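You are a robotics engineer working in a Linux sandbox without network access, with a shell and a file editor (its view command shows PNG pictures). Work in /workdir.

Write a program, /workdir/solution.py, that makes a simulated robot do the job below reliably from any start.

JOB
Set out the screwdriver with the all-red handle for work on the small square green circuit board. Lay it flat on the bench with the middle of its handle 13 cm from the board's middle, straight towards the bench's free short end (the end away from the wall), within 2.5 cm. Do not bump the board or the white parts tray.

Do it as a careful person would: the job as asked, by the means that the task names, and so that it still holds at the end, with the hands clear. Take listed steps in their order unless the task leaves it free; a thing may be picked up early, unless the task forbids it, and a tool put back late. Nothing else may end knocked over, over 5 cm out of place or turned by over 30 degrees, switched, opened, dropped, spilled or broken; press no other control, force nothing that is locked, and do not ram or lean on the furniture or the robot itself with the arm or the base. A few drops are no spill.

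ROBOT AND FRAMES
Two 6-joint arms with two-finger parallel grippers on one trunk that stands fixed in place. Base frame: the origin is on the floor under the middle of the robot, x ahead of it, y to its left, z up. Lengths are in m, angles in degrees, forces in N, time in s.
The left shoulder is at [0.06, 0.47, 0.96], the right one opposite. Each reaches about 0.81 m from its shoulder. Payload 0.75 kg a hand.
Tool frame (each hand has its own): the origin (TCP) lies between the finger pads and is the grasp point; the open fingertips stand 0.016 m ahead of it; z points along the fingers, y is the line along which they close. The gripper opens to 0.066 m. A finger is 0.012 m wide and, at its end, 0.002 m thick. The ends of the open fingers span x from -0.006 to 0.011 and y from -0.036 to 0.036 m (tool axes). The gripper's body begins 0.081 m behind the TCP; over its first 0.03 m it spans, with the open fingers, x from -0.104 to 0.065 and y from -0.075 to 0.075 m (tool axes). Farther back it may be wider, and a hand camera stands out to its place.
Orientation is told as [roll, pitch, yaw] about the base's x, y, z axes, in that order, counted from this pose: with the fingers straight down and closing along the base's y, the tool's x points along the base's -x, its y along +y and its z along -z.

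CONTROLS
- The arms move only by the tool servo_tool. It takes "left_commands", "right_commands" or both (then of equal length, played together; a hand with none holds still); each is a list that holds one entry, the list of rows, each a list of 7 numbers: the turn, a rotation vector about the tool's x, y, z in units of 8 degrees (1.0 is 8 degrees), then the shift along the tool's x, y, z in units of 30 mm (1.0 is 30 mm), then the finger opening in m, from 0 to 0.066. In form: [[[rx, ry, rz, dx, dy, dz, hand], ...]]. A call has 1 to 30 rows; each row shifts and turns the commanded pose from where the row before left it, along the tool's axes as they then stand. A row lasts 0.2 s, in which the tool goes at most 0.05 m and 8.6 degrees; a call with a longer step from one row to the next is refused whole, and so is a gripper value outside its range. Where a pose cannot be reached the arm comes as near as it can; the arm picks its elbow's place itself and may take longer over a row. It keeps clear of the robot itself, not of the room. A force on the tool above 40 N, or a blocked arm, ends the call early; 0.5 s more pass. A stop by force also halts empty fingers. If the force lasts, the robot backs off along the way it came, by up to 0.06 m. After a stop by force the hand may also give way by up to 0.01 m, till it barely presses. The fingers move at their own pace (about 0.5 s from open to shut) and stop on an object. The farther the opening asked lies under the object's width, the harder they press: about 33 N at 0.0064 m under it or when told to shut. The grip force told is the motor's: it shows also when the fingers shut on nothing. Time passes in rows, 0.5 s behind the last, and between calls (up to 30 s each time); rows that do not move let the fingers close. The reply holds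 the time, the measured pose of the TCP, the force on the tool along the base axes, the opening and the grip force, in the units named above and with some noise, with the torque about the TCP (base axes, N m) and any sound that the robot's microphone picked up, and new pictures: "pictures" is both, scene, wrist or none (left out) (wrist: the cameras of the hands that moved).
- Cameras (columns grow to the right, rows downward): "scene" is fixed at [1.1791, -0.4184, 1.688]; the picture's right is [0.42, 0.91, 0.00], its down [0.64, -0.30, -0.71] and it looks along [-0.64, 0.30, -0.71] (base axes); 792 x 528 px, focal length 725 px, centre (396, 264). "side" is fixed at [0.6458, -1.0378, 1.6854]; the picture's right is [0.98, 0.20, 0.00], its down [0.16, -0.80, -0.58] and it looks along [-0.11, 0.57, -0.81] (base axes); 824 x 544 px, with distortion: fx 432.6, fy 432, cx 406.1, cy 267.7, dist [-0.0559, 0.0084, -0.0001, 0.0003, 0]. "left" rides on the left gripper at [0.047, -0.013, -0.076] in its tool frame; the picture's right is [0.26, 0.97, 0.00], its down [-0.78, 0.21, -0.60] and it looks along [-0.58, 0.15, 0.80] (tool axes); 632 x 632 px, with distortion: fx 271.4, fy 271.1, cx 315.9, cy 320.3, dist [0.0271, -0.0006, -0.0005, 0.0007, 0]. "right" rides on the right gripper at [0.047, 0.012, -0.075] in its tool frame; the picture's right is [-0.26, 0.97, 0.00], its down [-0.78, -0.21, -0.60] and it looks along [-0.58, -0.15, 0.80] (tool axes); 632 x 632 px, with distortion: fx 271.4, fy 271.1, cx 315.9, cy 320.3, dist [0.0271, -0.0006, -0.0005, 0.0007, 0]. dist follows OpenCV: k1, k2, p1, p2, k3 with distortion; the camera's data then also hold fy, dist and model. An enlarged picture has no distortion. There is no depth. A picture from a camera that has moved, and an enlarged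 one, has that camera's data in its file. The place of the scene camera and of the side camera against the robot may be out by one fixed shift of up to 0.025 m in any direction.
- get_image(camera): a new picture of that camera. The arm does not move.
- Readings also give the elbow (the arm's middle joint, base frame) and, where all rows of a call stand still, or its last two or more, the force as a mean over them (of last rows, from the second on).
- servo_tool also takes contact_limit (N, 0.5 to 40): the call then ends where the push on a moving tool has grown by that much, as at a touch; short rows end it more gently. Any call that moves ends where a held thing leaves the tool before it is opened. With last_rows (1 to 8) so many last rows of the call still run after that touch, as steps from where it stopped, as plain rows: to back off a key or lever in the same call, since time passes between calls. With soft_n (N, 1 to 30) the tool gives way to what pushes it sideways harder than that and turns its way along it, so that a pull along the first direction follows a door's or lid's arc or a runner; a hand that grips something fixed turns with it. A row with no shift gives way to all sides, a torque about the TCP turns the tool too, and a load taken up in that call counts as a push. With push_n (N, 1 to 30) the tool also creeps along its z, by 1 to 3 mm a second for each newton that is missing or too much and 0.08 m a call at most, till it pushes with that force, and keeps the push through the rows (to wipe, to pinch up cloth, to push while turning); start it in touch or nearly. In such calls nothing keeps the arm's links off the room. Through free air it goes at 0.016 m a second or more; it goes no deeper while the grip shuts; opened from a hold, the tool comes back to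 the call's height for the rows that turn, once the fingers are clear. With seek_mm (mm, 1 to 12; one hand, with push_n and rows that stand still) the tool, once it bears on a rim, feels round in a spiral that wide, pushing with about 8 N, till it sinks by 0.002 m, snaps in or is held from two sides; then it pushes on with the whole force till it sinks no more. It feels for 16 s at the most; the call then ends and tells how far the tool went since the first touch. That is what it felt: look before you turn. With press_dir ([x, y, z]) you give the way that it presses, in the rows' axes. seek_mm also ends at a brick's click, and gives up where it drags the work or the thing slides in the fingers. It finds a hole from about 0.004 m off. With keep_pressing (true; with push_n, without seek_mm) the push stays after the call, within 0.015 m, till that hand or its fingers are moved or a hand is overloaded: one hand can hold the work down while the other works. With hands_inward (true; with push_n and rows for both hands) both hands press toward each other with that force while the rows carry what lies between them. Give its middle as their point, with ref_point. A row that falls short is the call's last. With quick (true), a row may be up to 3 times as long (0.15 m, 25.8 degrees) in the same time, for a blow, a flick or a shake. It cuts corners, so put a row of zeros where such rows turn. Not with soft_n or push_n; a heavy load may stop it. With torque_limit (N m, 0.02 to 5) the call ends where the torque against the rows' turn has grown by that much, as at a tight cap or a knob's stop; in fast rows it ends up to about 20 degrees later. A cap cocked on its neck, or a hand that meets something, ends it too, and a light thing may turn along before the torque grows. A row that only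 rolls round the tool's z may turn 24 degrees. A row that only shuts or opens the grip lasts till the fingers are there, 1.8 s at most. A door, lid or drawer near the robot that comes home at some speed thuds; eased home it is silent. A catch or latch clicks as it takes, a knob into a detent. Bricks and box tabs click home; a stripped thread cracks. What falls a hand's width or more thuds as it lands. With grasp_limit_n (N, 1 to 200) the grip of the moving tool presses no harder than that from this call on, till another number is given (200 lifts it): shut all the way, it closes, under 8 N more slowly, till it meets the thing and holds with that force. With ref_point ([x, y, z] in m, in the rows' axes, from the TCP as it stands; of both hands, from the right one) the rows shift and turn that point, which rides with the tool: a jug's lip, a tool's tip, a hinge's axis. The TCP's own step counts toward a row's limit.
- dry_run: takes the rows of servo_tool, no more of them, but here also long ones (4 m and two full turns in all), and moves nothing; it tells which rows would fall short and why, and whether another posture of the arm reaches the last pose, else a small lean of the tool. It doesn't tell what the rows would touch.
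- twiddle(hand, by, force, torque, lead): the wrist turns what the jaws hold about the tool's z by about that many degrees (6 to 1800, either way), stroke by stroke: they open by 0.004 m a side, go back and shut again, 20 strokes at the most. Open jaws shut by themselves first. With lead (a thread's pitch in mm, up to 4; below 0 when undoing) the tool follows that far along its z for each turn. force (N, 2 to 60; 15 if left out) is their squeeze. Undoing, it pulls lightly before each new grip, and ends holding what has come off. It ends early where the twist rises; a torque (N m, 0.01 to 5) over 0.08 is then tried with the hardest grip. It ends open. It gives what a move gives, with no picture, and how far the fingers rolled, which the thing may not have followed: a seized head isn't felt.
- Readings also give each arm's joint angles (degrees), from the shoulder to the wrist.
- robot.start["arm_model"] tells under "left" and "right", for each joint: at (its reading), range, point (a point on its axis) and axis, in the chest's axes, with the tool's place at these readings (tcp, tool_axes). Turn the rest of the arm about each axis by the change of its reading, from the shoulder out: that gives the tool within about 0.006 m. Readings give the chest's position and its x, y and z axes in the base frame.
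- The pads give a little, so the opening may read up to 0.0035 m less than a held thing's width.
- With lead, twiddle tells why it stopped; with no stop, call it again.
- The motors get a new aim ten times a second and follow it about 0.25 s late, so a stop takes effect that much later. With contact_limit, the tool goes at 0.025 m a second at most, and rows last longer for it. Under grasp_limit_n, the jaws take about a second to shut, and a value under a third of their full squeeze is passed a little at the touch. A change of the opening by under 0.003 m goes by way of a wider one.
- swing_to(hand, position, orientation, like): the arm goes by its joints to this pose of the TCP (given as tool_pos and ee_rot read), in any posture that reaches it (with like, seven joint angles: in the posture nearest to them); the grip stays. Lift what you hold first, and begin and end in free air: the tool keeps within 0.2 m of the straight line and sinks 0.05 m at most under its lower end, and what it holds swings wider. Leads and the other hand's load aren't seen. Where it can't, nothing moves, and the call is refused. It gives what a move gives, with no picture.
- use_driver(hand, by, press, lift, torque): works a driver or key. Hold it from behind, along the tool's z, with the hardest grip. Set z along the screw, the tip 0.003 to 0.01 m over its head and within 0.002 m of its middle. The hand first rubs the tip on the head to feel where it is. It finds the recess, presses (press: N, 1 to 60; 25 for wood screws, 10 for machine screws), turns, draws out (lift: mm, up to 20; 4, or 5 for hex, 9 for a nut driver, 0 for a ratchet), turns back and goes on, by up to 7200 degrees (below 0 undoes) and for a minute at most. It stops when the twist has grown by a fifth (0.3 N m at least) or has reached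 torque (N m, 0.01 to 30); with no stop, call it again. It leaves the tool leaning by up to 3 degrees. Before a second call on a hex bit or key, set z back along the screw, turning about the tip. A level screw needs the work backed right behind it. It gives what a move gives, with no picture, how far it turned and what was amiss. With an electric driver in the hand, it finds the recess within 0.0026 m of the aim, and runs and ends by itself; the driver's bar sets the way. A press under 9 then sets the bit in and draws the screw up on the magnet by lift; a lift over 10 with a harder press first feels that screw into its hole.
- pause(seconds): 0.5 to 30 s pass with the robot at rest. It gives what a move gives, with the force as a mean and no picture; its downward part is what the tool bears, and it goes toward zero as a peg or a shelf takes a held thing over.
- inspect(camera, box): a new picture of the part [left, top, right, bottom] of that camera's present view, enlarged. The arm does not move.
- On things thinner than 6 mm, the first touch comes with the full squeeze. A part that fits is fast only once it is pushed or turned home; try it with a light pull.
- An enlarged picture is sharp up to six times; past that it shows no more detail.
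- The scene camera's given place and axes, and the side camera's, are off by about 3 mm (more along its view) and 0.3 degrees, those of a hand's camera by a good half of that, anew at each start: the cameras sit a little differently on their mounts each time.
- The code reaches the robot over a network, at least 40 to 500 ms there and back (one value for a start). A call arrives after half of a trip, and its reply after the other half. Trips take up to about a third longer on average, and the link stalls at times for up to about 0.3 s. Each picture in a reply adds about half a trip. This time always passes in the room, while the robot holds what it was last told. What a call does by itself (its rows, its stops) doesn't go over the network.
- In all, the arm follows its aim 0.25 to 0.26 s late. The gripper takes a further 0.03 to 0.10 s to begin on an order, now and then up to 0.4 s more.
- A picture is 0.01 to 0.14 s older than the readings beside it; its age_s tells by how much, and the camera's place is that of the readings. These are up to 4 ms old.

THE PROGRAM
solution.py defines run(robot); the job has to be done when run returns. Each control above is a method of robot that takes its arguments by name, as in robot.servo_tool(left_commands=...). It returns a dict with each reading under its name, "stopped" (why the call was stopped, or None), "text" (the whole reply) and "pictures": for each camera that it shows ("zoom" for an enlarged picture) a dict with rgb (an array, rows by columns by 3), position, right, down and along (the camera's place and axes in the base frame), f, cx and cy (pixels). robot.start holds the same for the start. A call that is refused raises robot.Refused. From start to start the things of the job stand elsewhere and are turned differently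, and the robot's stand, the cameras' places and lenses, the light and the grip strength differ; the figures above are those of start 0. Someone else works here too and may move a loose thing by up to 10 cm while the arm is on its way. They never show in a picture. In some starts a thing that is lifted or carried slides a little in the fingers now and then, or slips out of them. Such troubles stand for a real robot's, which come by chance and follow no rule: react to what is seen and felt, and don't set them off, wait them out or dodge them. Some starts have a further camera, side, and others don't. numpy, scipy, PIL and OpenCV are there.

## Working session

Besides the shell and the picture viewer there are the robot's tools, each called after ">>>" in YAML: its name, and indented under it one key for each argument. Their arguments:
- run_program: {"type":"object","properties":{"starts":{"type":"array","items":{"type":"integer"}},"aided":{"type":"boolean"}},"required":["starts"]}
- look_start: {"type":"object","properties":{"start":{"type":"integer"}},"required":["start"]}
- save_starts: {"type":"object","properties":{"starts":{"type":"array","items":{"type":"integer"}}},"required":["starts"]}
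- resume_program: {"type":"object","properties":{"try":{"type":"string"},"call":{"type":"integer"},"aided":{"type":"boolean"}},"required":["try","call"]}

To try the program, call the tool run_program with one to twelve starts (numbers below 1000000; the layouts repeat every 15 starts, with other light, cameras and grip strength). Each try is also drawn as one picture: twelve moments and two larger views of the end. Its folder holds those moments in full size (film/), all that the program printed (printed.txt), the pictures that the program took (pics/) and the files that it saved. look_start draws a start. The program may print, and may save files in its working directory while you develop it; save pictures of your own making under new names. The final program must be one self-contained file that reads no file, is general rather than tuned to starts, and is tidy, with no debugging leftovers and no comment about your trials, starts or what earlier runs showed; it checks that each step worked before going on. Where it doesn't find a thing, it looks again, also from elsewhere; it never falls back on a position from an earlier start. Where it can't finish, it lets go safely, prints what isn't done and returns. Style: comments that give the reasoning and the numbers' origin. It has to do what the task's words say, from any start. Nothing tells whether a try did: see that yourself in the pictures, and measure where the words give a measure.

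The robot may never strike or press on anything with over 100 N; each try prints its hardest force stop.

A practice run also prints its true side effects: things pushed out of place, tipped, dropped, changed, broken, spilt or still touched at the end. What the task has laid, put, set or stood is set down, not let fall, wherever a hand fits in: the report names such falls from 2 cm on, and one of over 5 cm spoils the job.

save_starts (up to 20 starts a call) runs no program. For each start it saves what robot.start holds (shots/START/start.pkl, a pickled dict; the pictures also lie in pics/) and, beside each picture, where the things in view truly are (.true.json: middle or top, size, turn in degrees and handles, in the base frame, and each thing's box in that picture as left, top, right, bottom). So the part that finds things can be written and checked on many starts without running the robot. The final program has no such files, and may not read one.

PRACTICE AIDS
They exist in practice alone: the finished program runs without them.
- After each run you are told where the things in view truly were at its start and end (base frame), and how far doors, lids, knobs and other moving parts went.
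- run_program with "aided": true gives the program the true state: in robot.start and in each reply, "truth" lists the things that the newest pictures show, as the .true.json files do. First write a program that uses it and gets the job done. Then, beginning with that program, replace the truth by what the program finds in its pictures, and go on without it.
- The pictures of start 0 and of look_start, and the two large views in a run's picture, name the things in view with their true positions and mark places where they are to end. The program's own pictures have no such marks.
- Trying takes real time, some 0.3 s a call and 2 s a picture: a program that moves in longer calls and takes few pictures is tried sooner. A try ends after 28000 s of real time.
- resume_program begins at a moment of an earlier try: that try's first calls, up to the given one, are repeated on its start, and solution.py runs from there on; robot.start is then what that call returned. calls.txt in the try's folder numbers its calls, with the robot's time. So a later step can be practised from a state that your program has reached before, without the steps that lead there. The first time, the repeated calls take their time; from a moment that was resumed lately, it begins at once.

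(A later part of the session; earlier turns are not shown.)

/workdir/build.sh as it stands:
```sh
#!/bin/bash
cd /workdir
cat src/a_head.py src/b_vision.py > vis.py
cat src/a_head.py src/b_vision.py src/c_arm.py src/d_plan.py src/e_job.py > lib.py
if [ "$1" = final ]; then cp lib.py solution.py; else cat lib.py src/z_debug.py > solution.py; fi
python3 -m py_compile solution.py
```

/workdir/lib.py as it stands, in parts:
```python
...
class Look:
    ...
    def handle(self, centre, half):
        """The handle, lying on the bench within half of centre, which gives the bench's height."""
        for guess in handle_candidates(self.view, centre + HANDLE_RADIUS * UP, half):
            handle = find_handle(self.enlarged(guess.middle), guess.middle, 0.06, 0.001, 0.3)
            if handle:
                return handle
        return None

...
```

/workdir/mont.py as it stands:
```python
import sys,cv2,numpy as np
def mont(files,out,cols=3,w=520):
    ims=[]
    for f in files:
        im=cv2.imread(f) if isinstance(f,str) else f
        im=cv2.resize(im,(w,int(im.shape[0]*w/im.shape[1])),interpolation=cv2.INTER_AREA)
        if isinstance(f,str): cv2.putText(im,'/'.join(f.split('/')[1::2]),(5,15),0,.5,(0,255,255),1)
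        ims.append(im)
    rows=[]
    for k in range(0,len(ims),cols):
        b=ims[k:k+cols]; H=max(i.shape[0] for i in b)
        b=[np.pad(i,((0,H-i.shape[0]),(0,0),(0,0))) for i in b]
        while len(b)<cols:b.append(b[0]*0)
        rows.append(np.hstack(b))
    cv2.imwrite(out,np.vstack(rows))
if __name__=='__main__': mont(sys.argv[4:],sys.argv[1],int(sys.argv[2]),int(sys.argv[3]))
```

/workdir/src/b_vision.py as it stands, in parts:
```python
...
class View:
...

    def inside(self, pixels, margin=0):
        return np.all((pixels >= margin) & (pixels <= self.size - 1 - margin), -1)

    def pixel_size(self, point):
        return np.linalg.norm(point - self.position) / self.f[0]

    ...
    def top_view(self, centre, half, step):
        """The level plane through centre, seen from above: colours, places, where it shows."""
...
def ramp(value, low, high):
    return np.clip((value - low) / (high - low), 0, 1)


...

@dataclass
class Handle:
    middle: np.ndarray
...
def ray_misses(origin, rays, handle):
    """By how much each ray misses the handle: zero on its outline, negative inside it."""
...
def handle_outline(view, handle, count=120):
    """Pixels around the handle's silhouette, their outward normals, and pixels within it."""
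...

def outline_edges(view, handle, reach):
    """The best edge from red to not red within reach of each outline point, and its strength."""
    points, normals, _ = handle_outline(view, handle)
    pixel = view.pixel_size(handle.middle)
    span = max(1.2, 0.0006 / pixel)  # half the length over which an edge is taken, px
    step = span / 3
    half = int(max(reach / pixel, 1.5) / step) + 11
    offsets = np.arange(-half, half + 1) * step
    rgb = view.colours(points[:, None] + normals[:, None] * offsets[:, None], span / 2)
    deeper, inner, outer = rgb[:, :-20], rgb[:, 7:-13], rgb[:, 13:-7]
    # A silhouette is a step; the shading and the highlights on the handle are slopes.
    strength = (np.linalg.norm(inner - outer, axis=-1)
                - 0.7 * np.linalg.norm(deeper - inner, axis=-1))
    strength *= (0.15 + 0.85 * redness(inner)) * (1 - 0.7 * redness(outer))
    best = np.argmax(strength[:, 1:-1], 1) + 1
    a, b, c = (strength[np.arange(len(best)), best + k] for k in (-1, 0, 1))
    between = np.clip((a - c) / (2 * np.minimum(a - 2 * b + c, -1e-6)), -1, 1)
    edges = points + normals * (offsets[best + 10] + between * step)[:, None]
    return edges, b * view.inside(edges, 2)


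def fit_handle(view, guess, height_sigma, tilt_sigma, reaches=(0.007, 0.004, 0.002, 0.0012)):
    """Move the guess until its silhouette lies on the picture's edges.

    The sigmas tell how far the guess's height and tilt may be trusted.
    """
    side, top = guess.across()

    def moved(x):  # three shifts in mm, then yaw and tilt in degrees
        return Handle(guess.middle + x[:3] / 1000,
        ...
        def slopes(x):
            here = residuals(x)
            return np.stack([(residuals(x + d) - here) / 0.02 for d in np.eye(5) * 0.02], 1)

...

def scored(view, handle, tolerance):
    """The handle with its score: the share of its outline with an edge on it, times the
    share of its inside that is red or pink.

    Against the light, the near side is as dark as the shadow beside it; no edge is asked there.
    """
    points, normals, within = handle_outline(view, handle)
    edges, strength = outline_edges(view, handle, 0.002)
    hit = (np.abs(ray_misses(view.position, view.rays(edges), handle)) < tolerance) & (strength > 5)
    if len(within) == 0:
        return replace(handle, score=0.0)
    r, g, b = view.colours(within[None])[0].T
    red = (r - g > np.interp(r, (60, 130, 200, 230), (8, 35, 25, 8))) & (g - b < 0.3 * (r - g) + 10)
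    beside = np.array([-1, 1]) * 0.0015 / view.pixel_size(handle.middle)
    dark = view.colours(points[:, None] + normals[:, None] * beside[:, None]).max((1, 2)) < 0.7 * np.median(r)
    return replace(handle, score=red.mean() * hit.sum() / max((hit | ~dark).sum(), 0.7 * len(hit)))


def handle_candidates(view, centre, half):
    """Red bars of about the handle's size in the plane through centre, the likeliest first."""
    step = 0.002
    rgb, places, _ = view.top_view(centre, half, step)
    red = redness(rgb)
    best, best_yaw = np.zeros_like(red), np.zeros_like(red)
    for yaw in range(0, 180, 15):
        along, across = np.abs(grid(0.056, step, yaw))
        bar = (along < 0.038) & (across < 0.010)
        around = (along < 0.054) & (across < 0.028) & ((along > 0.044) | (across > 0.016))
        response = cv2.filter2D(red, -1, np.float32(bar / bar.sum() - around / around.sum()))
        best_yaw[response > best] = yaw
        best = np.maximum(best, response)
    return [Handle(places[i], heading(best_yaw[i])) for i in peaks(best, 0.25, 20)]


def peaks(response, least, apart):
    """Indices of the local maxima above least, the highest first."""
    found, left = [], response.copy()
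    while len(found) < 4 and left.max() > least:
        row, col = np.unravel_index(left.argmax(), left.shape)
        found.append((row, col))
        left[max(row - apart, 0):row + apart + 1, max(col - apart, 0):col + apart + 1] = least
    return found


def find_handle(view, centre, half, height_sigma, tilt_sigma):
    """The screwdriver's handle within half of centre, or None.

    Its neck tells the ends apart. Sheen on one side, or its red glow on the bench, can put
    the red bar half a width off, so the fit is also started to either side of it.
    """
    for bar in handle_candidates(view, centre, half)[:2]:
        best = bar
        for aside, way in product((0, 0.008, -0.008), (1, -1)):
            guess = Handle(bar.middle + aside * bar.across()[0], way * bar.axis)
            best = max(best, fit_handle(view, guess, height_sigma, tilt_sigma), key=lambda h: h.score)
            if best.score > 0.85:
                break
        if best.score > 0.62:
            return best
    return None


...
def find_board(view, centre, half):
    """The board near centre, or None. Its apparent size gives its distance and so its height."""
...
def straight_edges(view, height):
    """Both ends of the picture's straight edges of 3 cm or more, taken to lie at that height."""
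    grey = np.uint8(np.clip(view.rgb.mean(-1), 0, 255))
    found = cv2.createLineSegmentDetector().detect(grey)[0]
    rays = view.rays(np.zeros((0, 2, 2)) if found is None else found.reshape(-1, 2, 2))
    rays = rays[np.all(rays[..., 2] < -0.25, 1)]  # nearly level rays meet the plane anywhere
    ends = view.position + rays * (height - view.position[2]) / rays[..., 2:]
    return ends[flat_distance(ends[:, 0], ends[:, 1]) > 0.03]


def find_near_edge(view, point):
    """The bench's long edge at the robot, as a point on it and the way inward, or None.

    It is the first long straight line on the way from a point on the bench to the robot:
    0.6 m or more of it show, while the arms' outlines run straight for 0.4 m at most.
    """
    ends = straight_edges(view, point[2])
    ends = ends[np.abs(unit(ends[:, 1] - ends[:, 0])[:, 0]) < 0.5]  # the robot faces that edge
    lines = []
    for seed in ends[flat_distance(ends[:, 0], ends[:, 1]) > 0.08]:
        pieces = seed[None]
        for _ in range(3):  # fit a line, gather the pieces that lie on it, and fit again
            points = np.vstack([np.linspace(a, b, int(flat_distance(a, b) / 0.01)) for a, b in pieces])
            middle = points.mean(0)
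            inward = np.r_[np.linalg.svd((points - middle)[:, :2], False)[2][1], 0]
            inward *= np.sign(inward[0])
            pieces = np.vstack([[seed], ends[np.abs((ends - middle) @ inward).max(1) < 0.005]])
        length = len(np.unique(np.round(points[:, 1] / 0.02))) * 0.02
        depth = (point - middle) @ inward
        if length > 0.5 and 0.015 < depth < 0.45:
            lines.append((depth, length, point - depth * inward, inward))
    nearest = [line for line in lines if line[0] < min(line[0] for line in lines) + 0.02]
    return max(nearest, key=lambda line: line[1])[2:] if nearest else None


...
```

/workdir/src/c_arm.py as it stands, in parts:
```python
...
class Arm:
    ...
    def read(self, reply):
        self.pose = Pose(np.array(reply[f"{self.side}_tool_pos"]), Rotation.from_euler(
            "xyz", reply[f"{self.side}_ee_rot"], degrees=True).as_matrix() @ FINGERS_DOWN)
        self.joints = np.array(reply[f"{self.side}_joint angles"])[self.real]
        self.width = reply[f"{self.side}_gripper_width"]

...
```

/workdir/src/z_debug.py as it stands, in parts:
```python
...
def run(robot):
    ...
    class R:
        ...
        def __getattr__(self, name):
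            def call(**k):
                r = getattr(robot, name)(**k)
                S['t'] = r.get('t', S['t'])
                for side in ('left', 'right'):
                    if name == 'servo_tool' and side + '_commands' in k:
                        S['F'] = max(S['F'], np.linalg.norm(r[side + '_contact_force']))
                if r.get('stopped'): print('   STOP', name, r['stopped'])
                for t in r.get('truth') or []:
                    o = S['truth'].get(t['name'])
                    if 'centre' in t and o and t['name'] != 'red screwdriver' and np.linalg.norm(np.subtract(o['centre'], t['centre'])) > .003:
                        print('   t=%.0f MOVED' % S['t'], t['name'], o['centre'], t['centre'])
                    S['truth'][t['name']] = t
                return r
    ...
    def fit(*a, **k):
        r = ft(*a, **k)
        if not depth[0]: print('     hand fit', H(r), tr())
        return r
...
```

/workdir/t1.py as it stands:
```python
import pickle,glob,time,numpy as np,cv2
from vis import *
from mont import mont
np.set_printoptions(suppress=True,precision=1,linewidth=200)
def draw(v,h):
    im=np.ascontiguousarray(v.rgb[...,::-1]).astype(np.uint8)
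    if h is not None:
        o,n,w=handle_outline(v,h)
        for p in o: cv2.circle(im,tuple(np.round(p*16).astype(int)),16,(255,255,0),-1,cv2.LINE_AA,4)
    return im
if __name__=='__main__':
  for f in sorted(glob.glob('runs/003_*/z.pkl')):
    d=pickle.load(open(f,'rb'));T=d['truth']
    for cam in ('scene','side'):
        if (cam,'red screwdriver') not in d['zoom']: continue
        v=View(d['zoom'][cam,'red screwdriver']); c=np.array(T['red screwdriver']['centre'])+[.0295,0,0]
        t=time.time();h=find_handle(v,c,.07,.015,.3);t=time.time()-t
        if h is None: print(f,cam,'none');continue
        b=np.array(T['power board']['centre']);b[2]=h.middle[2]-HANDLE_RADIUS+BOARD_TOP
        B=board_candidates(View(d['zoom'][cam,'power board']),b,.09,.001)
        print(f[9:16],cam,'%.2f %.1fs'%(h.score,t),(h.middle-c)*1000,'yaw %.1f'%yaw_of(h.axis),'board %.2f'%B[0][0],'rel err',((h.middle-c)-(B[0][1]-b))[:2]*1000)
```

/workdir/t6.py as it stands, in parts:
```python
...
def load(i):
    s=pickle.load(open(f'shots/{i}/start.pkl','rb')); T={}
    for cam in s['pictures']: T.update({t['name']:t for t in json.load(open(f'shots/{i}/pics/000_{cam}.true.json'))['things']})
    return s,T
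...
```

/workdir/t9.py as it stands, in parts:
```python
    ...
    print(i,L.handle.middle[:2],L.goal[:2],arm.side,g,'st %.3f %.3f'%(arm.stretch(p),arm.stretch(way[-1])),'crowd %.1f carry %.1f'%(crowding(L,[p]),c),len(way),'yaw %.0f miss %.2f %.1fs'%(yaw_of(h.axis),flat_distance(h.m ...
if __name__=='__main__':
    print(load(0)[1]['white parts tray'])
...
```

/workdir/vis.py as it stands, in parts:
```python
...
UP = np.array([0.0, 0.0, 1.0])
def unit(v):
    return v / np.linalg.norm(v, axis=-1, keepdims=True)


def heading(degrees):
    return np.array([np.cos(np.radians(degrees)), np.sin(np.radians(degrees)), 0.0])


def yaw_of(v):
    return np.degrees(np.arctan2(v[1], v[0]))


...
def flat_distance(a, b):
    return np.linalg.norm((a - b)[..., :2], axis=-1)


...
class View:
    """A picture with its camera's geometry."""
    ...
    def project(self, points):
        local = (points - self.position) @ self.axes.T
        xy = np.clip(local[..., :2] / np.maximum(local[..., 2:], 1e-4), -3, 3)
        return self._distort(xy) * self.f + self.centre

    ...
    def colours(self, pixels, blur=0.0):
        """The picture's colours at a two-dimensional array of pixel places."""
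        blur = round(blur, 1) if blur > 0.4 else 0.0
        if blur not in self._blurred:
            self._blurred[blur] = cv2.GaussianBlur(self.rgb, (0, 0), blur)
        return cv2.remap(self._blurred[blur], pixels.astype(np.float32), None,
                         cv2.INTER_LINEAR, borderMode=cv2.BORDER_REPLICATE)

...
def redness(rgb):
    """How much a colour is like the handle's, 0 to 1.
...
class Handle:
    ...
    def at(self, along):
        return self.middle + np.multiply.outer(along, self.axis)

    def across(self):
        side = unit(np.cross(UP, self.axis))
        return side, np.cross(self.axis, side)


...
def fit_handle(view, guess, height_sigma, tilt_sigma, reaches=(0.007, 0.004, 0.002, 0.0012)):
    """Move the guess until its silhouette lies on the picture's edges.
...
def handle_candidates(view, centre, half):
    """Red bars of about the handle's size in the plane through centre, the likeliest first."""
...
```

```bash
cd /workdir && sed -i "s/t\['name'\] != 'red screwdriver' and/t['name'] in ('power board', 'white parts tray') and/" src/z_debug.py && grep -v MOVED runs/008_start18/printed.txt | head -90 | cut -c1-170; ls runs/008_start20/pics | head -30
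```

```text
   7 board scene 0.92 [ 367.1 -129.6  790.9] (0.8s)
   7 handle scene 0.97 [608.3 130.7 803.3] yaw 0.2 tilt -0.3 true [614.5 114.  792. ] -180.0 0 (1.3s)
   7 survey miss 275.9 way 90.9 trays ['1.00 [701.7  34.5 790.9]', '0.74 [845.7 -83.5 790.9]', '0.71 [ 843.7 -123.5  790.9]'] (5.6s)
   7 plan_grip left Grip(way=1, pitch=35, roll=0, along=-0.004) st 0.548 (1.2s)
  17 move err [-1.3 -0.2 -2. ] F 22 w 0.0659 (0.0s)
     hand find 0.98 [617.4 109.  792.1] yaw 1.9 tilt 1.4  true [614.5 114.  792. ] -180.0 0
  20 move err [-2.4 -3.7  0.7] F 26 w 0.0440 (0.0s)
  21 move err [-2.9 -5.2  0.8] F 25 w 0.0440 (0.0s)
  23 move err [-2.7 -5.4  3.5] F 29 w 0.0440 (0.0s)
     hand fit 0.97 [615.  110.3 792.1] yaw 1.9 tilt 0.7  true [614.5 114.  792. ] -180.0 0
  26 move err [-3.7 -4.9  0.9] F 27 w 0.0440 (0.0s)
  27 move err [-0.9 -2.  -0.5] F 16 w 0.0440 (0.0s)
     hand fit 0.96 [614.8 111.6 792.4] yaw 1.9 tilt 0.5  true [614.5 114.  792. ] -180.0 0
  29 move err [-1.4 -0.7 -0.5] F 26 w 0.0440 (0.0s)
     hand fit 0.94 [615.2 112.  792.5] yaw 1.8 tilt 0.6  true [614.5 114.  792. ] -180.0 0
  31 move err [-0.2 -1.   0.3] F 29 w 0.0440 (0.0s)
  35 move err [1.6 0.  4.1] F 29 w 0.0000 (0.0s)
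   STOP servo_tool stopped in row 1 (left hand): the held thing left the tool; the commanded pose is now the measured one
Setback: stopped in row 1 (left hand): the held thing left the tool; the commanded pose is now the measured one.
  38 move err [ -0.1  -2.  -13.3] F 28 w 0.0000 (0.0s)
  44 board scene 0.91 [ 366.9 -129.6  790.7] (0.8s)
  44 handle scene 0.99 [609.6 143.6 803.3] yaw -0.6 tilt -0.3 true [616.5 126.5 792. ] 179.0 60 (1.3s)
  44 survey miss 283.5 way 90.9 trays ['1.00 [700.2  33.  790.7]', '0.71 [846.2 -85.  790.7]', '0.70 [ 844.2 -123.   790.7]'] (4.9s)
  44 plan_grip left Grip(way=1, pitch=35, roll=0, along=-0.004) st 0.540 (1.2s)
  54 move err [ -4.4   2.3 -13.6] F 20 w 0.0656 (0.0s)
  56 move err [-2.3  1.6 -9. ] F 10 w 0.0656 (0.0s)
  57 move err [ 0.2  1.2 -3. ] F 11 w 0.0656 (0.0s)
     hand find 0.98 [618.9 122.  792. ] yaw 1.1 tilt 1.5  true [616.5 126.5 792. ] 179.0 60
  60 move err [-1.1  0.6 -6.6] F 25 w 0.0440 (0.0s)
  61 move err [ 0.8  1.7 -2.1] F 8 w 0.0440 (0.0s)
     hand fit 0.98 [617.  123.5 792.2] yaw 1.0 tilt 0.8  true [616.5 126.5 792. ] 179.0 60
  64 move err [ 0.8 -0.8 -1.4] F 25 w 0.0440 (0.0s)
     hand fit 0.97 [616.2 124.2 792.5] yaw 1.1 tilt 0.5  true [616.5 126.5 792. ] 179.0 60
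  66 move err [-0.7  0.  -0.5] F 26 w 0.0440 (0.0s)
     hand fit 0.93 [616.6 124.5 792.3] yaw 1.0 tilt 0.6  true [616.5 126.5 792. ] 179.0 60
  68 move err [ 0.  -0.7  0.6] F 28 w 0.0440 (0.0s)
  72 move err [-2.   2.3 -9.1] F 16 w 0.0251 (0.0s)
  73 move err [ 0.4 -0.1 -2.4] F 10 w 0.0251 (0.0s)
     hand fit 0.94 [617.3 123.7 815.4] yaw 1.0 tilt 0.6  true [617.5 125.5 814. ] 179.0 61
  73 board scene 0.96 [ 364.9 -129.7  789.4] (0.3s)
   STOP servo_tool stopped in row 10 (left hand): the held thing left the tool; the commanded pose is now the measured one
Setback: stopped in row 10 (left hand): the held thing left the tool; the commanded pose is now the measured one.
  82 move err [  4.3   7.1 -18. ] F 22 w 0.0000 (0.0s)
  89 board scene 0.91 [ 367.  -129.6  790.8] (0.6s)
  89 handle scene 0.99 [569.1 116.  803. ] yaw -10.1 tilt -0.4 true [576.1  99.9 792. ] 170.0 60 (1.7s)
  89 survey miss 234.6 way 90.9 trays ['1.00 [702.   33.2 790.8]'] (5.0s)
  89 plan_grip left Grip(way=1, pitch=30, roll=0, along=-0.004) st 0.528 (0.6s)
  98 move err [-2.  -1.2 -0.3] F 21 w 0.0659 (0.0s)
     hand find 1.00 [578.6  94.4 792.6] yaw -8.4 tilt 2.0  true [576.1  99.9 792. ] 170.0 60
 101 move err [ 1.3 -2.1  0.2] F 25 w 0.0439 (0.0s)
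     hand fit 0.99 [576.7  95.7 792.1] yaw -8.5 tilt 1.3  true [576.1  99.9 792. ] 170.0 60
 104 move err [-1.  -0.7  1.1] F 25 w 0.0439 (0.0s)
     hand fit 0.98 [576.4  96.8 792.5] yaw -8.3 tilt 0.9  true [576.1  99.9 792. ] 170.0 60
 106 move err [-0.3  1.2  0.2] F 25 w 0.0439 (0.0s)
     hand fit 0.97 [576.6  97.3 792.6] yaw -8.3 tilt 1.2  true [576.1  99.9 792. ] 170.0 60
 108 move err [1.1 0.5 0.2] F 27 w 0.0439 (0.0s)
   STOP servo_tool stopped in row 6 (left hand): the held thing left the tool; the commanded pose is now the measured one
Setback: stopped in row 6 (left hand): the held thing left the tool; the commanded pose is now the measured one.
 115 move err [-0.4  1.3 28.5] F 27 w 0.0001 (0.0s)
 123 board scene 0.91 [ 366.9 -129.6  790.7] (0.5s)
 123 handle scene 0.99 [571.8 119.9 803. ] yaw -6.4 tilt -0.4 true [579.3 103.4 792. ] 173.0 60 (0.9s)
 128 survey miss 239.0 way 90.9 trays ['1.00 [701.3  35.1 790.7]'] (4.0s)
 128 plan_grip left Grip(way=1, pitch=30, roll=0, along=-0.004) st 0.531 (0.3s)
 132 move err [-1.5 -1.9  2.4] F 17 w 0.0658 (0.0s)
     hand find 0.97 [580.5  98.3 792. ] yaw -4.6 tilt 1.8  true [579.3 103.4 792. ] 173.0 60
 135 move err [ 0.3 -2.3 -1.3] F 25 w 0.0440 (0.0s)
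     hand fit 0.96 [579.2  99.4 792.1] yaw -4.9 tilt 1.2  true [579.3 103.4 792. ] 173.0 60
 137 move err [ 0.7  1.2 -1.3] F 23 w 0.0440 (0.0s)
     hand fit 0.98 [579.1 100.4 792.5] yaw -4.7 tilt 0.8  true [579.3 103.4 792. ] 173.0 60
 140 move err [-1.   2.1 -0.9] F 24 w 0.0440 (0.0s)
     hand fit 0.96 [579.  101.  792.5] yaw -4.7 tilt 0.9  true [579.3 103.4 792. ] 173.0 60
 142 move err [-0.2 -1.   1. ] F 27 w 0.0440 (0.0s)
 145 move err [1.2 0.8 2.2] F 21 w 0.0254 (0.0s)
     hand fit 0.96 [580.2 100.7 820.3] yaw -3.6 tilt 0.8  true [580.3 102.9 819. ] 174.0 61
 145 board scene 0.96 [ 364.6 -129.7  789.2] (0.3s)
 153 move err [-2.2  4.5 -3.7] F 23 w 0.0250 (0.0s)
     hand fit 0.97 [370.7 -13.6 811.3] yaw -54.0 tilt 1.2  true [370.5  -9.5 810. ] 124.0 65
 153 board scene 0.89 [ 368.8 -129.5  791.9] (0.3s)
 159 move err [-1.4  0.4 -1.9] F 19 w 0.0250 (0.0s)
 160 move err [-0.8  0.2 -2.6] F 19 w 0.0250 (0.0s)
 161 move err [-0.5 -0.5 -1.7] F 19 w 0.0250 (0.0s)
 162 move err [-0.6 -0.3 -0.8] F 8 w 0.0250 (0.0s)
 163 move err [-0.4 -0.7  3.1] F 11 w 0.0250 (0.0s)
 169 move err [-1.1  1.3 -0.6] F 20 w 0.0443 (0.0s)
 174 board scene 0.91 [ 367.3 -129.6  791. ] (0.5s)
 174 handle scene 0.69 [ 808.4 -398.4  802.8] yaw 94.1 tilt -0.0 true [370.5 -15.5 792. ] 124.0 60 (2.0s)
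 174 survey miss 596.1 way 90.9 trays ['1.00 [701.9  34.  791. ]', '0.78 [ 819.9 -158.   791. ]'] (4.5s)
Setback: neither arm can take the screwdriver there without touching something.
 174 board scene 0.91 [ 367.1 -129.6  790.8] (0.5s)
 174 handle scene 0.69 [ 808.2 -398.6  802.6] yaw 94.0 tilt 0.0 true [370.5 -15.5 792. ] 124.0 60 (2.5s)
000_left.json
000_left.png
000_right.json
000_right.png
000_scene.json
000_scene.png
000_side.json
000_side.png
004_scene.json
004_scene.png
005_zoom.json
005_zoom.png
006_zoom.json
006_zoom.png
007_zoom.json
007_zoom.png
009_zoom.json
009_zoom.png
010_zoom.json
010_zoom.png
011_side.json
011_side.png
012_zoom.json
012_zoom.png
013_zoom.json
013_zoom.png
014_scene.json
014_scene.png
015_zoom.json
015_zoom.png
```

View /workdir/runs/008_start18/film.png

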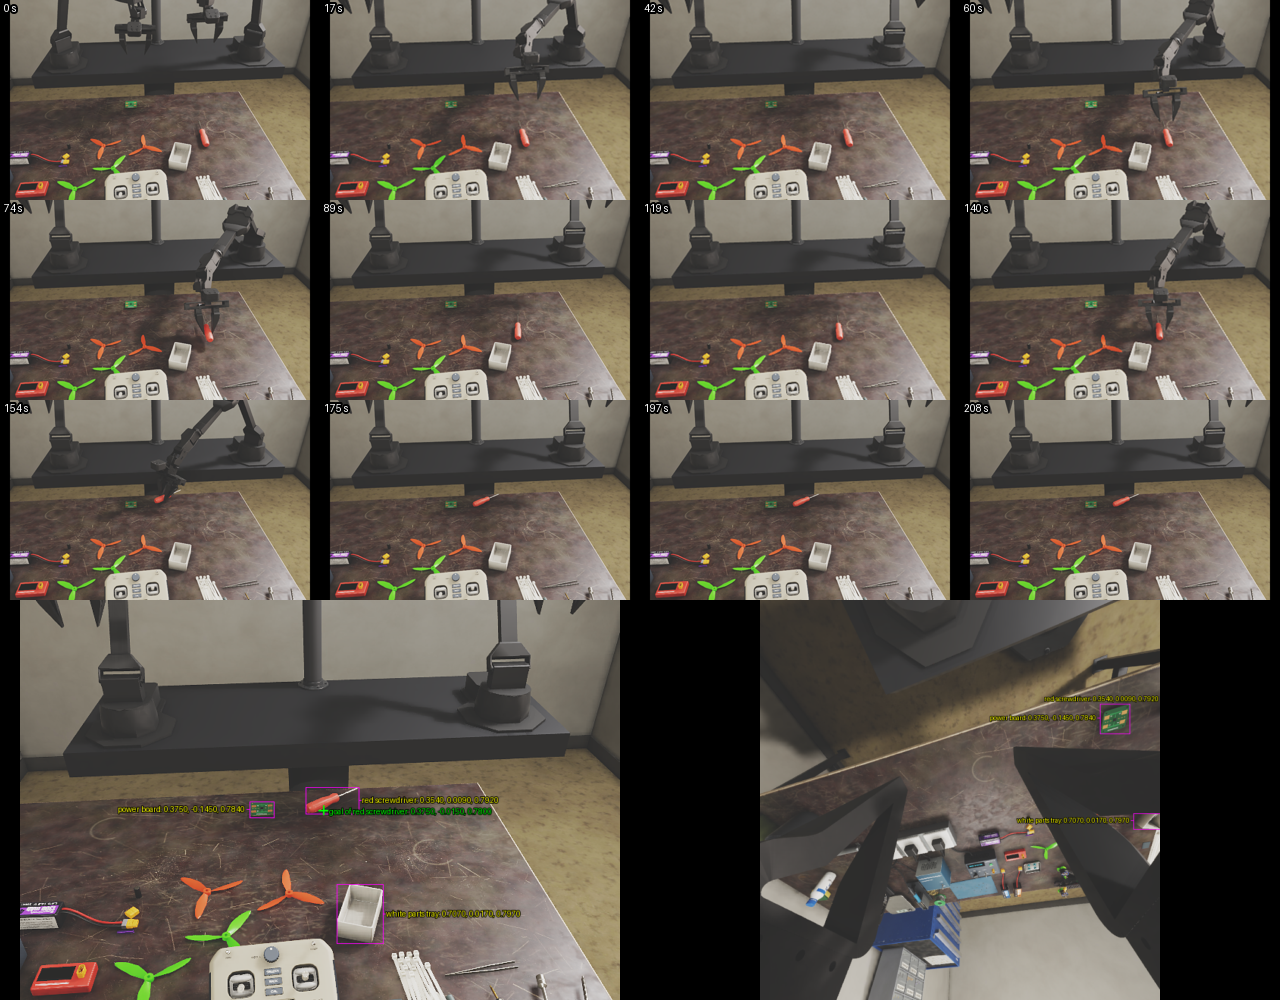

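```bash
cd /workdir && cat runs/008_start20/pics/006_zoom.json | head -c 900; echo; cat > rp.py <<'EOF'
from t1 import *
import json,os
def pic(f):
    f=f[:-4] if f.endswith('.png') else f
    j=json.load(open(f+'.json')); j['rgb']=cv2.imread(f+'.png')[...,::-1]; return j
EOF
ls runs/008_start18/pics | grep png | tail -60 | head -32 | tr '\n' ' '; python3 mont.py pics/m1.png 4 420 runs/008_start20/pics/{004_scene,005_zoom,006_zoom,007_zoom,011_side,012_zoom,013_zoom,010_zoom}.png
```

```text
{"position": [1.0329, 0.2124, 1.5739], "right": [-0.3989, 0.917, 0.0], "down": [0.6736, 0.293, -0.6786], "along": [-0.6223, -0.2707, -0.7345], "f": 3095.3, "cx": 574.1, "cy": -231.8, "age_s": 0.114}
000_scene.png 000_side.png 004_scene.png 005_zoom.png 006_zoom.png 009_left.png 014_left.png 017_left.png 020_left.png 031_scene.png 032_zoom.png 033_zoom.png 038_left.png 042_left.png 044_left.png 047_left.png 053_left.png 054_scene.png 055_zoom.png 063_scene.png 064_zoom.png 065_zoom.png 068_left.png 070_left.png 073_left.png 075_left.png 085_scene.png 086_zoom.png 087_zoom.png 091_left.png 093_left.png 095_left.png 
```

View /workdir/pics/m1.png

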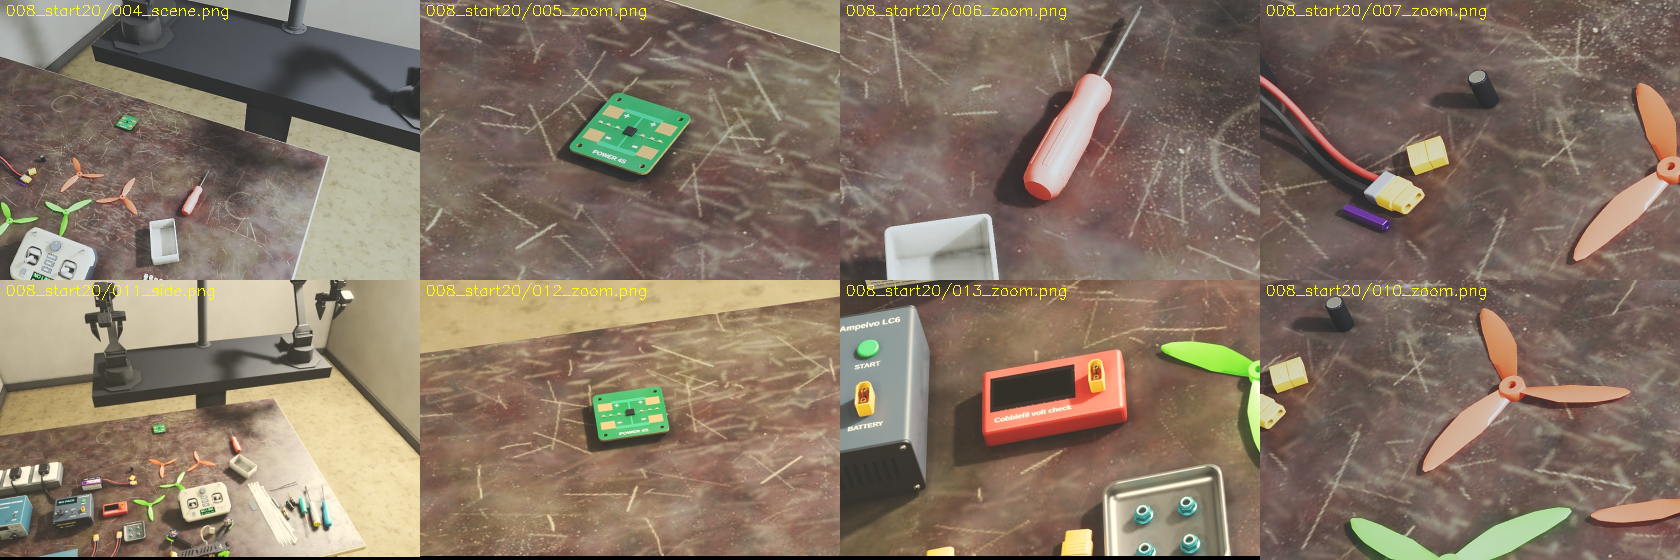

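```bash
cd /workdir && cat > t7.py <<'EOF'
from rp import *
v=View(pic('runs/008_start20/pics/006_zoom')); c=np.array([.565,-.04,.7775+.0117])
G=handle_candidates(v,c,.06); print(G)
ims=[]
for a in (0,.008,-.008):
  for w in(1,-1):
    f=fit_handle(v,Handle(G[0].middle+a*G[0].across()[0],w*G[0].axis),.001,.3); print(a,w,f.score,f.middle*1000,yaw_of(f.axis)); ims.append(draw(v,f)[100:420,280:560])
f=fit_handle(v,Handle(G[0].middle,heading(0)),.001,.3)
side=unit(np.cross(f.axis,c-v.position)); px=v.project(f.at(-.012)+np.outer(np.arange(-.022,.0221,.002),side)); C=v.colours(px[None])[0]
print(C.T.astype(int)); print((redness(C)*100).astype(int))
ims.append(cv2.cvtColor(np.uint8(redness(v.rgb)*255),cv2.COLOR_GRAY2BGR)[100:420,280:560])
mont(ims,'pics/m1.png',7,230)
w=View(pic('runs/008_start18/pics/'+sorted(f for f in os.listdir('runs/008_start18/pics') if f.endswith('scene.png'))[-1])); print([h.middle*1000 for h in handle_candidates(w,np.array([.55,0,.803]),.6)])
EOF
python3 t7.py
```

```text
[Handle(middle=array([ 0.6, -0. ,  0.8]), axis=array([1., 0., 0.]), score=0.0), Handle(middle=array([ 0.6, -0. ,  0.8]), axis=array([1., 0., 0.]), score=0.0)]
0 1 0.23001424520041297 [584.8 -46.5 789.3] -1.2385455959585079
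0 -1 0.2705679862306368 [567.1 -44.4 789.3] 164.63043938301882
0.008 1 0.34452269170579025 [569.3 -36.1 790.4] -0.3697533957773672
0.008 -1 0.1724721819061442 [570.3 -36.3 789.6] 179.98331556152908
-0.008 1 0.11422933859506446 [577.6 -60.4 789.2] -5.718516388343996
-0.008 -1 0.065285846137141 [556.3 -58.9 789.3] 179.36230050506697
[[130 121 115 114 112 108  72  60  60  63 194 209 213 179 213 213 214 215 215 221 214 214 126]
 [112 108 103  97  95  92  59  48  46  45 120 139 179 133 199 205 213 220 214 216 202 186  72]
 [107 101  97  94  92  89  57  48  47  45 106 122 172 123 197 205 213 223 216 218 201 182  71]]
[  0   0   0   0   0   0   0  23  30  41 100 100  66  26   0   0   0   0   0   0   0  45  35]
[array([ 810., -398.,  803.]), array([364.,  -2., 803.]), array([ 610., -234.,  803.]), array([660., -98., 803.])]
```

View /workdir/pics/m1.png

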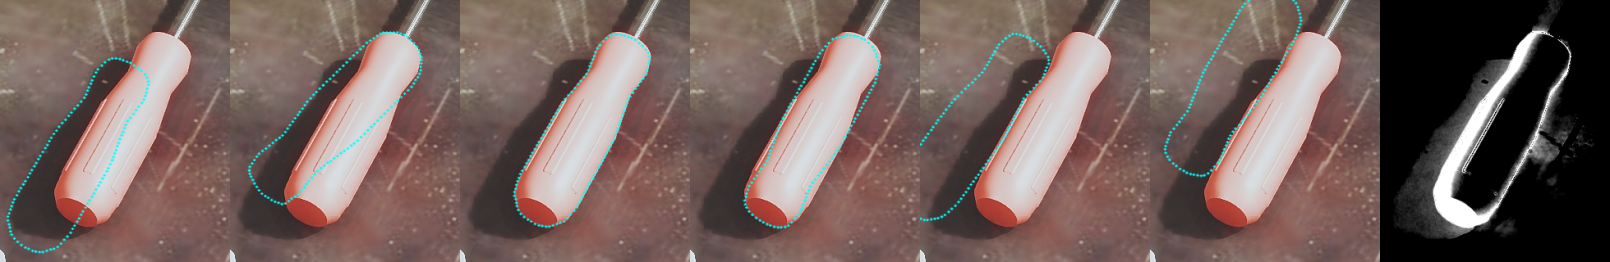

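```bash
cd /workdir && cp -r src src_v1 && python3 - <<'EOF'
s=open('src/b_vision.py').read()
s=s.replace('''    def inside(self, pixels, margin=0):''','''    def on_plane(self, pixels, height):
        rays = self.rays(pixels)
        return self.position + rays * (height - self.position[2]) / np.minimum(rays[..., 2:], -0.01)

    def inside(self, pixels, margin=0):''')
old=s[s.index("def outline_edges"):s.index("def fit_handle")]
new='''def handle_tones(rgb):
    """Two tones in one of which the handle outdoes whatever is beside it.

    Bleached by a highlight it is brighter in R than the bench; on glare it is redder.
    """
    return np.stack([rgb[..., 0], rgb[..., 0] - rgb[..., 1]], -1)


def outline_edges(view, handle, reach):
    """The best edge within reach of each point of the handle's outline, and its strength."""
    points, normals, _ = handle_outline(view, handle)
    pixel = view.pixel_size(handle.middle)
    span = max(1.2, 0.0006 / pixel)  # half the length over which an edge is taken, px
    step = span / 3
    half = int(max(reach / pixel, 1.5) / step) + 4
    offsets = np.arange(-half, half + 1) * step
    tones = handle_tones(view.colours(points[:, None] + normals[:, None] * offsets[:, None], span / 2))
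    strength = (tones[:, :-6] - tones[:, 6:]).max(-1)
    best = np.argmax(strength[:, 1:-1], 1) + 1
    a, b, c = (strength[np.arange(len(best)), best + k] for k in (-1, 0, 1))
    between = np.clip((a - c) / (2 * np.minimum(a - 2 * b + c, -1e-6)), -1, 1)
    edges = points + normals * (offsets[best + 3] + between * step)[:, None]
    return edges, b * view.inside(edges, 2)


'''
s=s.replace(old,new)
s=s.replace("reaches=(0.007, 0.004, 0.002, 0.0012)","reaches=(0.006, 0.004, 0.0025, 0.0015)")
old=s[s.index("def scored"):s.index("def peaks")]
new='''def scored(view, handle, tolerance):
    """The handle with its score: the share of its outline that has an edge on it, times the
    share of its inside that is red to white, provided that a sixth of it is plainly red.
    """
    within = handle_outline(view, handle)[2]
    if len(within) == 0:
        return replace(handle, score=0.0)
    edges, strength = outline_edges(view, handle, 0.003)
    miss = np.abs(ray_misses(view.position, view.rays(edges), handle))
    # Against the light, sheen and shade put the edges up to 2 mm inside the true outline.
    outlined = ramp(miss, tolerance + 0.002, tolerance) * ramp(strength, 3, 8)
    rgb = view.colours(within[None])[0]
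    r, g, b = rgb.T
    fitting = (r > g - 12) & (g - b < 0.3 * (r - g) + 14) & (r > 0.3 * np.percentile(r, 90))
    return replace(handle, score=outlined.mean() * fitting.mean() * ramp(redness(rgb).mean(), 0.05, 0.16))


def handle_candidates(view, centre, half):
    """Poses within half of centre, at its height, whose silhouettes lie on edges around something red."""
    step, border = 0.002, 32  # the border, in steps, holds the silhouette at any slant
    rgb, places, _ = view.top_view(centre, half + border * step, step)
    tones = cv2.GaussianBlur(handle_tones(rgb), (0, 0), 0.6)
    gx, gy = (cv2.Sobel(tones, -1, *order) / 8 for order in ((1, 0), (0, 1)))
    falls = []  # for 24 directions: how surely a tone falls that way, give or take a step
    for c, s, _ in map(heading, range(0, 360, 15)):
        fall = (-gx * c - gy * s - np.abs(gy * c - gx * s)).max(-1)
        falls.append(cv2.dilate(np.float32(ramp(fall, 0, 12)), np.ones((3, 3))))
    count = len(rgb) - 2 * border
    best, best_yaw = np.zeros((2, count, count))
    for yaw in range(0, 360, 8):
        outline = handle_outline(view, Handle(centre, heading(yaw)), 40)[0]
        cells = (view.on_plane(outline, centre[2]) - centre)[:, :2] / step
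        tangents = np.roll(cells, -1, 0) - np.roll(cells, 1, 0)
        normals = tangents[:, ::-1] * [1, -1]
        normals *= np.sign(np.sum(normals * cells))
        ways = np.round(np.degrees(np.arctan2(normals[:, 1], normals[:, 0])) / 15).astype(int) % 24
        corners = np.clip(np.round(cells).astype(int), -border, border) + border
        response = sum(falls[way][row:row + count, col:col + count]
                       for way, (col, row) in zip(ways, corners)) / len(ways)
        best_yaw[response > best] = yaw
        best = np.maximum(best, response)
    inner = np.s_[border:-border, border:-border]
    best *= ramp(cv2.GaussianBlur(redness(rgb), (0, 0), 0.012 / step), 0.02, 0.12)[inner]
    return [Handle(places[inner][i], heading(best_yaw[i]), best[i]) for i in peaks(best, 0.3, 15)]


'''
s=s.replace(old,new)
old=s[s.index("def find_handle"):s.index("@dataclass\nclass Box")]
new='''def find_handle(view, centre, half, height_sigma, tilt_sigma):
    """The screwdriver's handle within half of centre, or None. Its neck tells the ends apart."""
    heights = (0, -height_sigma, height_sigma) if height_sigma > 0.005 else (0,)
    guesses = [guess for by in heights for guess in handle_candidates(view, centre + by * UP, half)]
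    for guess in sorted(guesses, key=lambda guess: -guess.score)[:2]:
        best = max((fit_handle(view, replace(guess, axis=way * guess.axis), height_sigma, tilt_sigma)
                    for way in (1, -1)), key=lambda fit: fit.score)
        if best.score > HANDLE_SCORE:
            return best
    return None


'''
s=s.replace(old,new)
s=s.replace('''@dataclass
class Handle:''','''HANDLE_SCORE = 0.0


@dataclass
class Handle:''')
old=s[s.index("    rays = view.rays(np.zeros((0, 2, 2))"):s.index("def find_near_edge")]
new='''    ends = view.on_plane(np.zeros((0, 2, 2)) if found is None else found.reshape(-1, 2, 2), height)
    ends = ends[flat_distance(ends, view.position).max(1) < 4 * (view.position[2] - height)]
    return ends[flat_distance(ends[:, 0], ends[:, 1]) > 0.03]


'''
s=s.replace(old,new)
open('src/b_vision.py','w').write(s)
EOF
./build.sh; cat > t8.py <<'EOF'
from rp import *
from multiprocessing import Pool
cv2.setNumThreads(1)
def crop(v,h,txt):
    im=draw(v,h); p=v.project(h.middle); r=int(.06/v.pixel_size(h.middle)); im=cv2.getRectSubPix(im,(2*r,2*r),(float(p[0]),float(p[1]))); im=cv2.resize(im,(280,280),interpolation=cv2.INTER_AREA); cv2.putText(im,txt,(5,15),0,.5,(0,255,255),1); return im
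def test(name,v,c):
    t=time.time();G=handle_candidates(v,c,.06)
    if not G: return name+' none',None
    F=[fit_handle(v,Handle(G[0].middle,w*G[0].axis),.001,.3) for w in(1,-1)];t=time.time()-t
    h=max(F,key=lambda f:f.score)
    return f'{name} {t:.1f}s cand {[int(g.score*100) for g in G]} fit {[int(x.score*100) for x in F]} rel {(h.middle-c)*1000} yaw {yaw_of(h.axis):.1f}',crop(v,h,f'{name} {h.score:.2f}')
def one(f):
    if f.endswith('png'):
        v=View(pic(f)); return [test(f[9:],v,v.on_plane(v.size/2.,.795))]
    d=pickle.load(open(f,'rb'));T=d['truth']; out=[]
    for cam in ('scene','side'):
        b=np.array(T['power board']['centre']);b[2]=.78
        B=find_board(View(d['zoom'][cam,'power board']),b,.08)
        c=np.array(T['red screwdriver']['centre'])+[.0295,0,-.0003]+B.middle-b
        out.append(test(f[14:16]+cam,View(d['zoom'][cam,'red screwdriver']),c))
    return out
if __name__=='__main__':
    last=sorted(glob.glob('runs/008_start18/pics/*zoom.png'))[-1]
    A=[x for o in Pool(2).map(one,sorted(glob.glob('runs/003_*/z.pkl'))+[f'runs/008_start20/pics/0{k}_zoom.png' for k in('06','07','09','10','13')]+[last]) for x in o]
    for x in A: print(x[0])
    mont([x[1] for x in A if x[1] is not None],'pics/m1.png',6,280)
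EOF
python3 t8.py
```

```text
1/scene 0.8s cand [100, 84, 64, 57] fit [95, 70] rel [3.6 2.4 0.5] yaw 0.9
1/side 1.0s cand [87, 73, 46, 46] fit [62, 45] rel [ 4.3 -1.7  0.1] yaw -0.2
10scene 0.6s cand [100, 71, 69, 36] fit [96, 71] rel [2.9 2.8 0.4] yaw 0.5
10side 0.8s cand [100, 58, 57, 47] fit [100, 67] rel [3.7 3.  1.2] yaw -0.3
13scene 0.7s cand [100, 66, 55] fit [99, 73] rel [1.5 0.2 0.1] yaw 0.1
13side 0.6s cand [100, 63, 56] fit [98, 70] rel [ 2.1 -1.2  0.2] yaw -0.1
14scene 0.9s cand [98, 46, 46, 35] fit [60, 69] rel [2.3 1.9 0.1] yaw -174.6
14side 0.8s cand [100, 63, 57, 30] fit [100, 73] rel [2.7 1.6 0.6] yaw 0.0
16scene 0.8s cand [100, 72, 70, 62] fit [99, 72] rel [ 4.4 -1.6  0.4] yaw -0.2
16side 0.7s cand [97, 80, 58, 57] fit [99, 65] rel [4.3 0.4 0.3] yaw 0.1
17scene 0.9s cand [85, 52, 42, 35] fit [87, 55] rel [ 3.3  3.  -0. ] yaw 0.4
17side 0.7s cand [100, 64, 57, 37] fit [98, 69] rel [1.3 3.3 0.6] yaw 0.2
2/scene 0.8s cand [100, 55, 54] fit [71, 65] rel [ 1.6  2.5 -0.2] yaw -0.3
2/side 0.6s cand [100, 67, 64] fit [100, 78] rel [3.8 3.  0.5] yaw 0.1
3/scene 0.7s cand [100, 65, 58, 30] fit [100, 70] rel [2.  1.4 0.5] yaw 0.1
3/side 0.6s cand [100, 69, 56] fit [99, 75] rel [3.2 1.3 0.5] yaw 0.0
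5/scene 0.6s cand [100, 70, 67] fit [100, 79] rel [3.8 2.3 0.6] yaw 0.1
5/side 0.6s cand [100, 64, 54, 42] fit [100, 69] rel [3.  3.8 0.9] yaw 0.1
7/scene 0.7s cand [100, 67, 57, 49] fit [99, 67] rel [1.4 1.1 0.1] yaw -0.0
7/side 0.7s cand [100, 71, 54, 38] fit [100, 77] rel [2.8 0.7 0.4] yaw 0.0
8/scene 0.7s cand [100, 66, 58] fit [100, 69] rel [2.9 1.2 0.6] yaw -0.1
8/side 0.6s cand [96, 62, 50, 45] fit [96, 67] rel [3.8 0.4 0.4] yaw -0.1
9/scene 0.8s cand [100, 59, 54, 32] fit [78, 65] rel [ 3.5  1.5 -0.3] yaw 0.0
9/side 0.9s cand [98, 65, 56] fit [58, 46] rel [ 2.7 -2.2 -0.1] yaw 7.2
start20/pics/006_zoom.png 0.6s cand [100, 62, 61] fit [100, 72] rel [-7.1  8.5  0.8] yaw -0.2
start20/pics/007_zoom.png 0.6s cand [70] fit [25, 30] rel [ 29.2 -40.5   0. ] yaw 73.4
start20/pics/009_zoom.png 0.8s cand [65, 49, 39] fit [55, 47] rel [ 8.8 -3.5  0.2] yaw -16.3
start20/pics/010_zoom.png 0.7s cand [67, 38, 34] fit [38, 39] rel [-12.9  -2.8   0.2] yaw 14.3
start20/pics/013_zoom.png 0.7s cand [94, 63, 54, 52] fit [53, 63] rel [-0.9  2.7  0.4] yaw 93.7
start18/pics/142_zoom.png 0.8s cand [81, 60, 52, 51] fit [20, 19] rel [ 39.3 -26.8   0.5] yaw -82.4
```

```bash
cd /workdir && python3 - <<'EOF'
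s=open('src/b_vision.py').read()
old=s[s.index("    half = int(max(reach / pixel, 1.5) / step) + 4"):s.index("def fit_handle")]
new='''    half = int(max(reach / pixel, 1.5) / step) + 11
    offsets = np.arange(-half, half + 1) * step
    rgb = view.colours(points[:, None] + normals[:, None] * offsets[:, None], span / 2)
    deeper, inner, outer = rgb[:, :-20], rgb[:, 7:-13], rgb[:, 13:-7]
    # A silhouette is a step; the shading and the highlights on the handle are slopes.
    strength = (np.linalg.norm(inner - outer, axis=-1)
                - 0.7 * np.linalg.norm(deeper - inner, axis=-1))
    strength *= ramp((handle_tones(inner) - handle_tones(outer)).max(-1), 0, 10)
    best = np.argmax(strength[:, 1:-1], 1) + 1
    a, b, c = (strength[np.arange(len(best)), best + k] for k in (-1, 0, 1))
    between = np.clip((a - c) / (2 * np.minimum(a - 2 * b + c, -1e-6)), -1, 1)
    edges = points + normals * (offsets[best + 10] + between * step)[:, None]
    return edges, b * view.inside(edges, 2)


'''
s=s.replace(old,new)
s=s.replace("reaches=(0.006, 0.004, 0.0025, 0.0015)","reaches=(0.005, 0.003, 0.002, 0.0012)")
s=s.replace("edges, strength = outline_edges(view, handle, 0.003)","edges, strength = outline_edges(view, handle, 0.002)")
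s=s.replace("ramp(miss, tolerance + 0.002, tolerance) * ramp(strength, 3, 8)","ramp(miss, tolerance + 0.001, tolerance) * ramp(strength, 2, 6)")
open('src/b_vision.py','w').write(s)
EOF
./build.sh; python3 t8.py | cut -c1-120
```

```text
1/scene 0.7s cand [100, 84, 64, 57] fit [88, 69] rel [3.7 2.3 0.6] yaw 1.1
1/side 0.8s cand [87, 73, 46, 46] fit [51, 43] rel [ 4.7 -3.  -0. ] yaw 1.3
10scene 0.7s cand [100, 71, 69, 36] fit [95, 63] rel [2.7 2.9 0.3] yaw 0.4
10side 0.8s cand [100, 58, 57, 47] fit [99, 57] rel [3.8 2.9 1. ] yaw -0.2
13scene 0.7s cand [100, 66, 55] fit [97, 63] rel [1.5 0.1 0. ] yaw 0.0
13side 0.7s cand [100, 63, 56] fit [100, 58] rel [ 2.1 -1.1  0.2] yaw -0.1
14scene 0.7s cand [98, 46, 46, 35] fit [52, 61] rel [2.  0.2 0. ] yaw -178.7
14side 0.8s cand [100, 63, 57, 30] fit [100, 60] rel [2.7 1.6 0.7] yaw 0.1
16scene 0.8s cand [100, 72, 70, 62] fit [99, 64] rel [ 4.2 -1.7  0.4] yaw -0.3
16side 0.8s cand [97, 80, 58, 57] fit [96, 39] rel [4.2 0.5 0.3] yaw -0.1
17scene 0.8s cand [85, 52, 42, 35] fit [72, 43] rel [3.4 3.  0. ] yaw 0.2
17side 1.0s cand [100, 64, 57, 37] fit [97, 61] rel [1.4 3.1 0.5] yaw 0.1
2/scene 0.8s cand [100, 55, 54] fit [65, 56] rel [1.2 1.9 0. ] yaw -0.1
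2/side 0.8s cand [100, 67, 64] fit [100, 66] rel [3.8 2.9 0.5] yaw 0.1
3/scene 0.9s cand [100, 65, 58, 30] fit [97, 55] rel [1.9 1.4 0.3] yaw 0.3
3/side 0.8s cand [100, 69, 56] fit [99, 64] rel [3.3 1.2 0.5] yaw 0.0
5/scene 0.7s cand [100, 70, 67] fit [100, 67] rel [3.6 2.2 0.5] yaw 0.2
5/side 1.1s cand [100, 64, 54, 42] fit [98, 58] rel [2.8 3.3 0.3] yaw 0.0
7/scene 0.7s cand [100, 67, 57, 49] fit [97, 58] rel [ 1.4  1.  -0.1] yaw 0.0
7/side 1.0s cand [100, 71, 54, 38] fit [99, 67] rel [2.7 0.6 0.3] yaw -0.0
8/scene 0.9s cand [100, 66, 58] fit [96, 56] rel [3.  1.1 0.6] yaw 0.0
8/side 0.7s cand [96, 62, 50, 45] fit [84, 65] rel [3.8 0.3 0.5] yaw -0.2
9/scene 0.8s cand [100, 59, 54, 32] fit [78, 61] rel [ 3.2  1.1 -0.1] yaw 0.3
9/side 0.8s cand [98, 65, 56] fit [77, 53] rel [2.4 0.1 0.2] yaw 0.0
start20/pics/006_zoom.png 0.8s cand [100, 62, 61] fit [99, 61] rel [-7.   8.5  0.8] yaw -0.2
start20/pics/007_zoom.png 0.7s cand [70] fit [10, 16] rel [ 28.5 -40.6   0.2] yaw 72.1
start20/pics/009_zoom.png 0.9s cand [65, 49, 39] fit [52, 39] rel [ 8.8 -3.9  0.3] yaw -17.3
start20/pics/010_zoom.png 0.8s cand [67, 38, 34] fit [34, 37] rel [-12.7  -3.1   0.3] yaw 16.4
start20/pics/013_zoom.png 0.8s cand [94, 63, 54, 52] fit [48, 63] rel [-1.1  2.9  0.4] yaw 93.9
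start18/pics/142_zoom.png 0.9s cand [81, 60, 52, 51] fit [17, 21] rel [ 43.  -26.7   0.5] yaw 100.0
```

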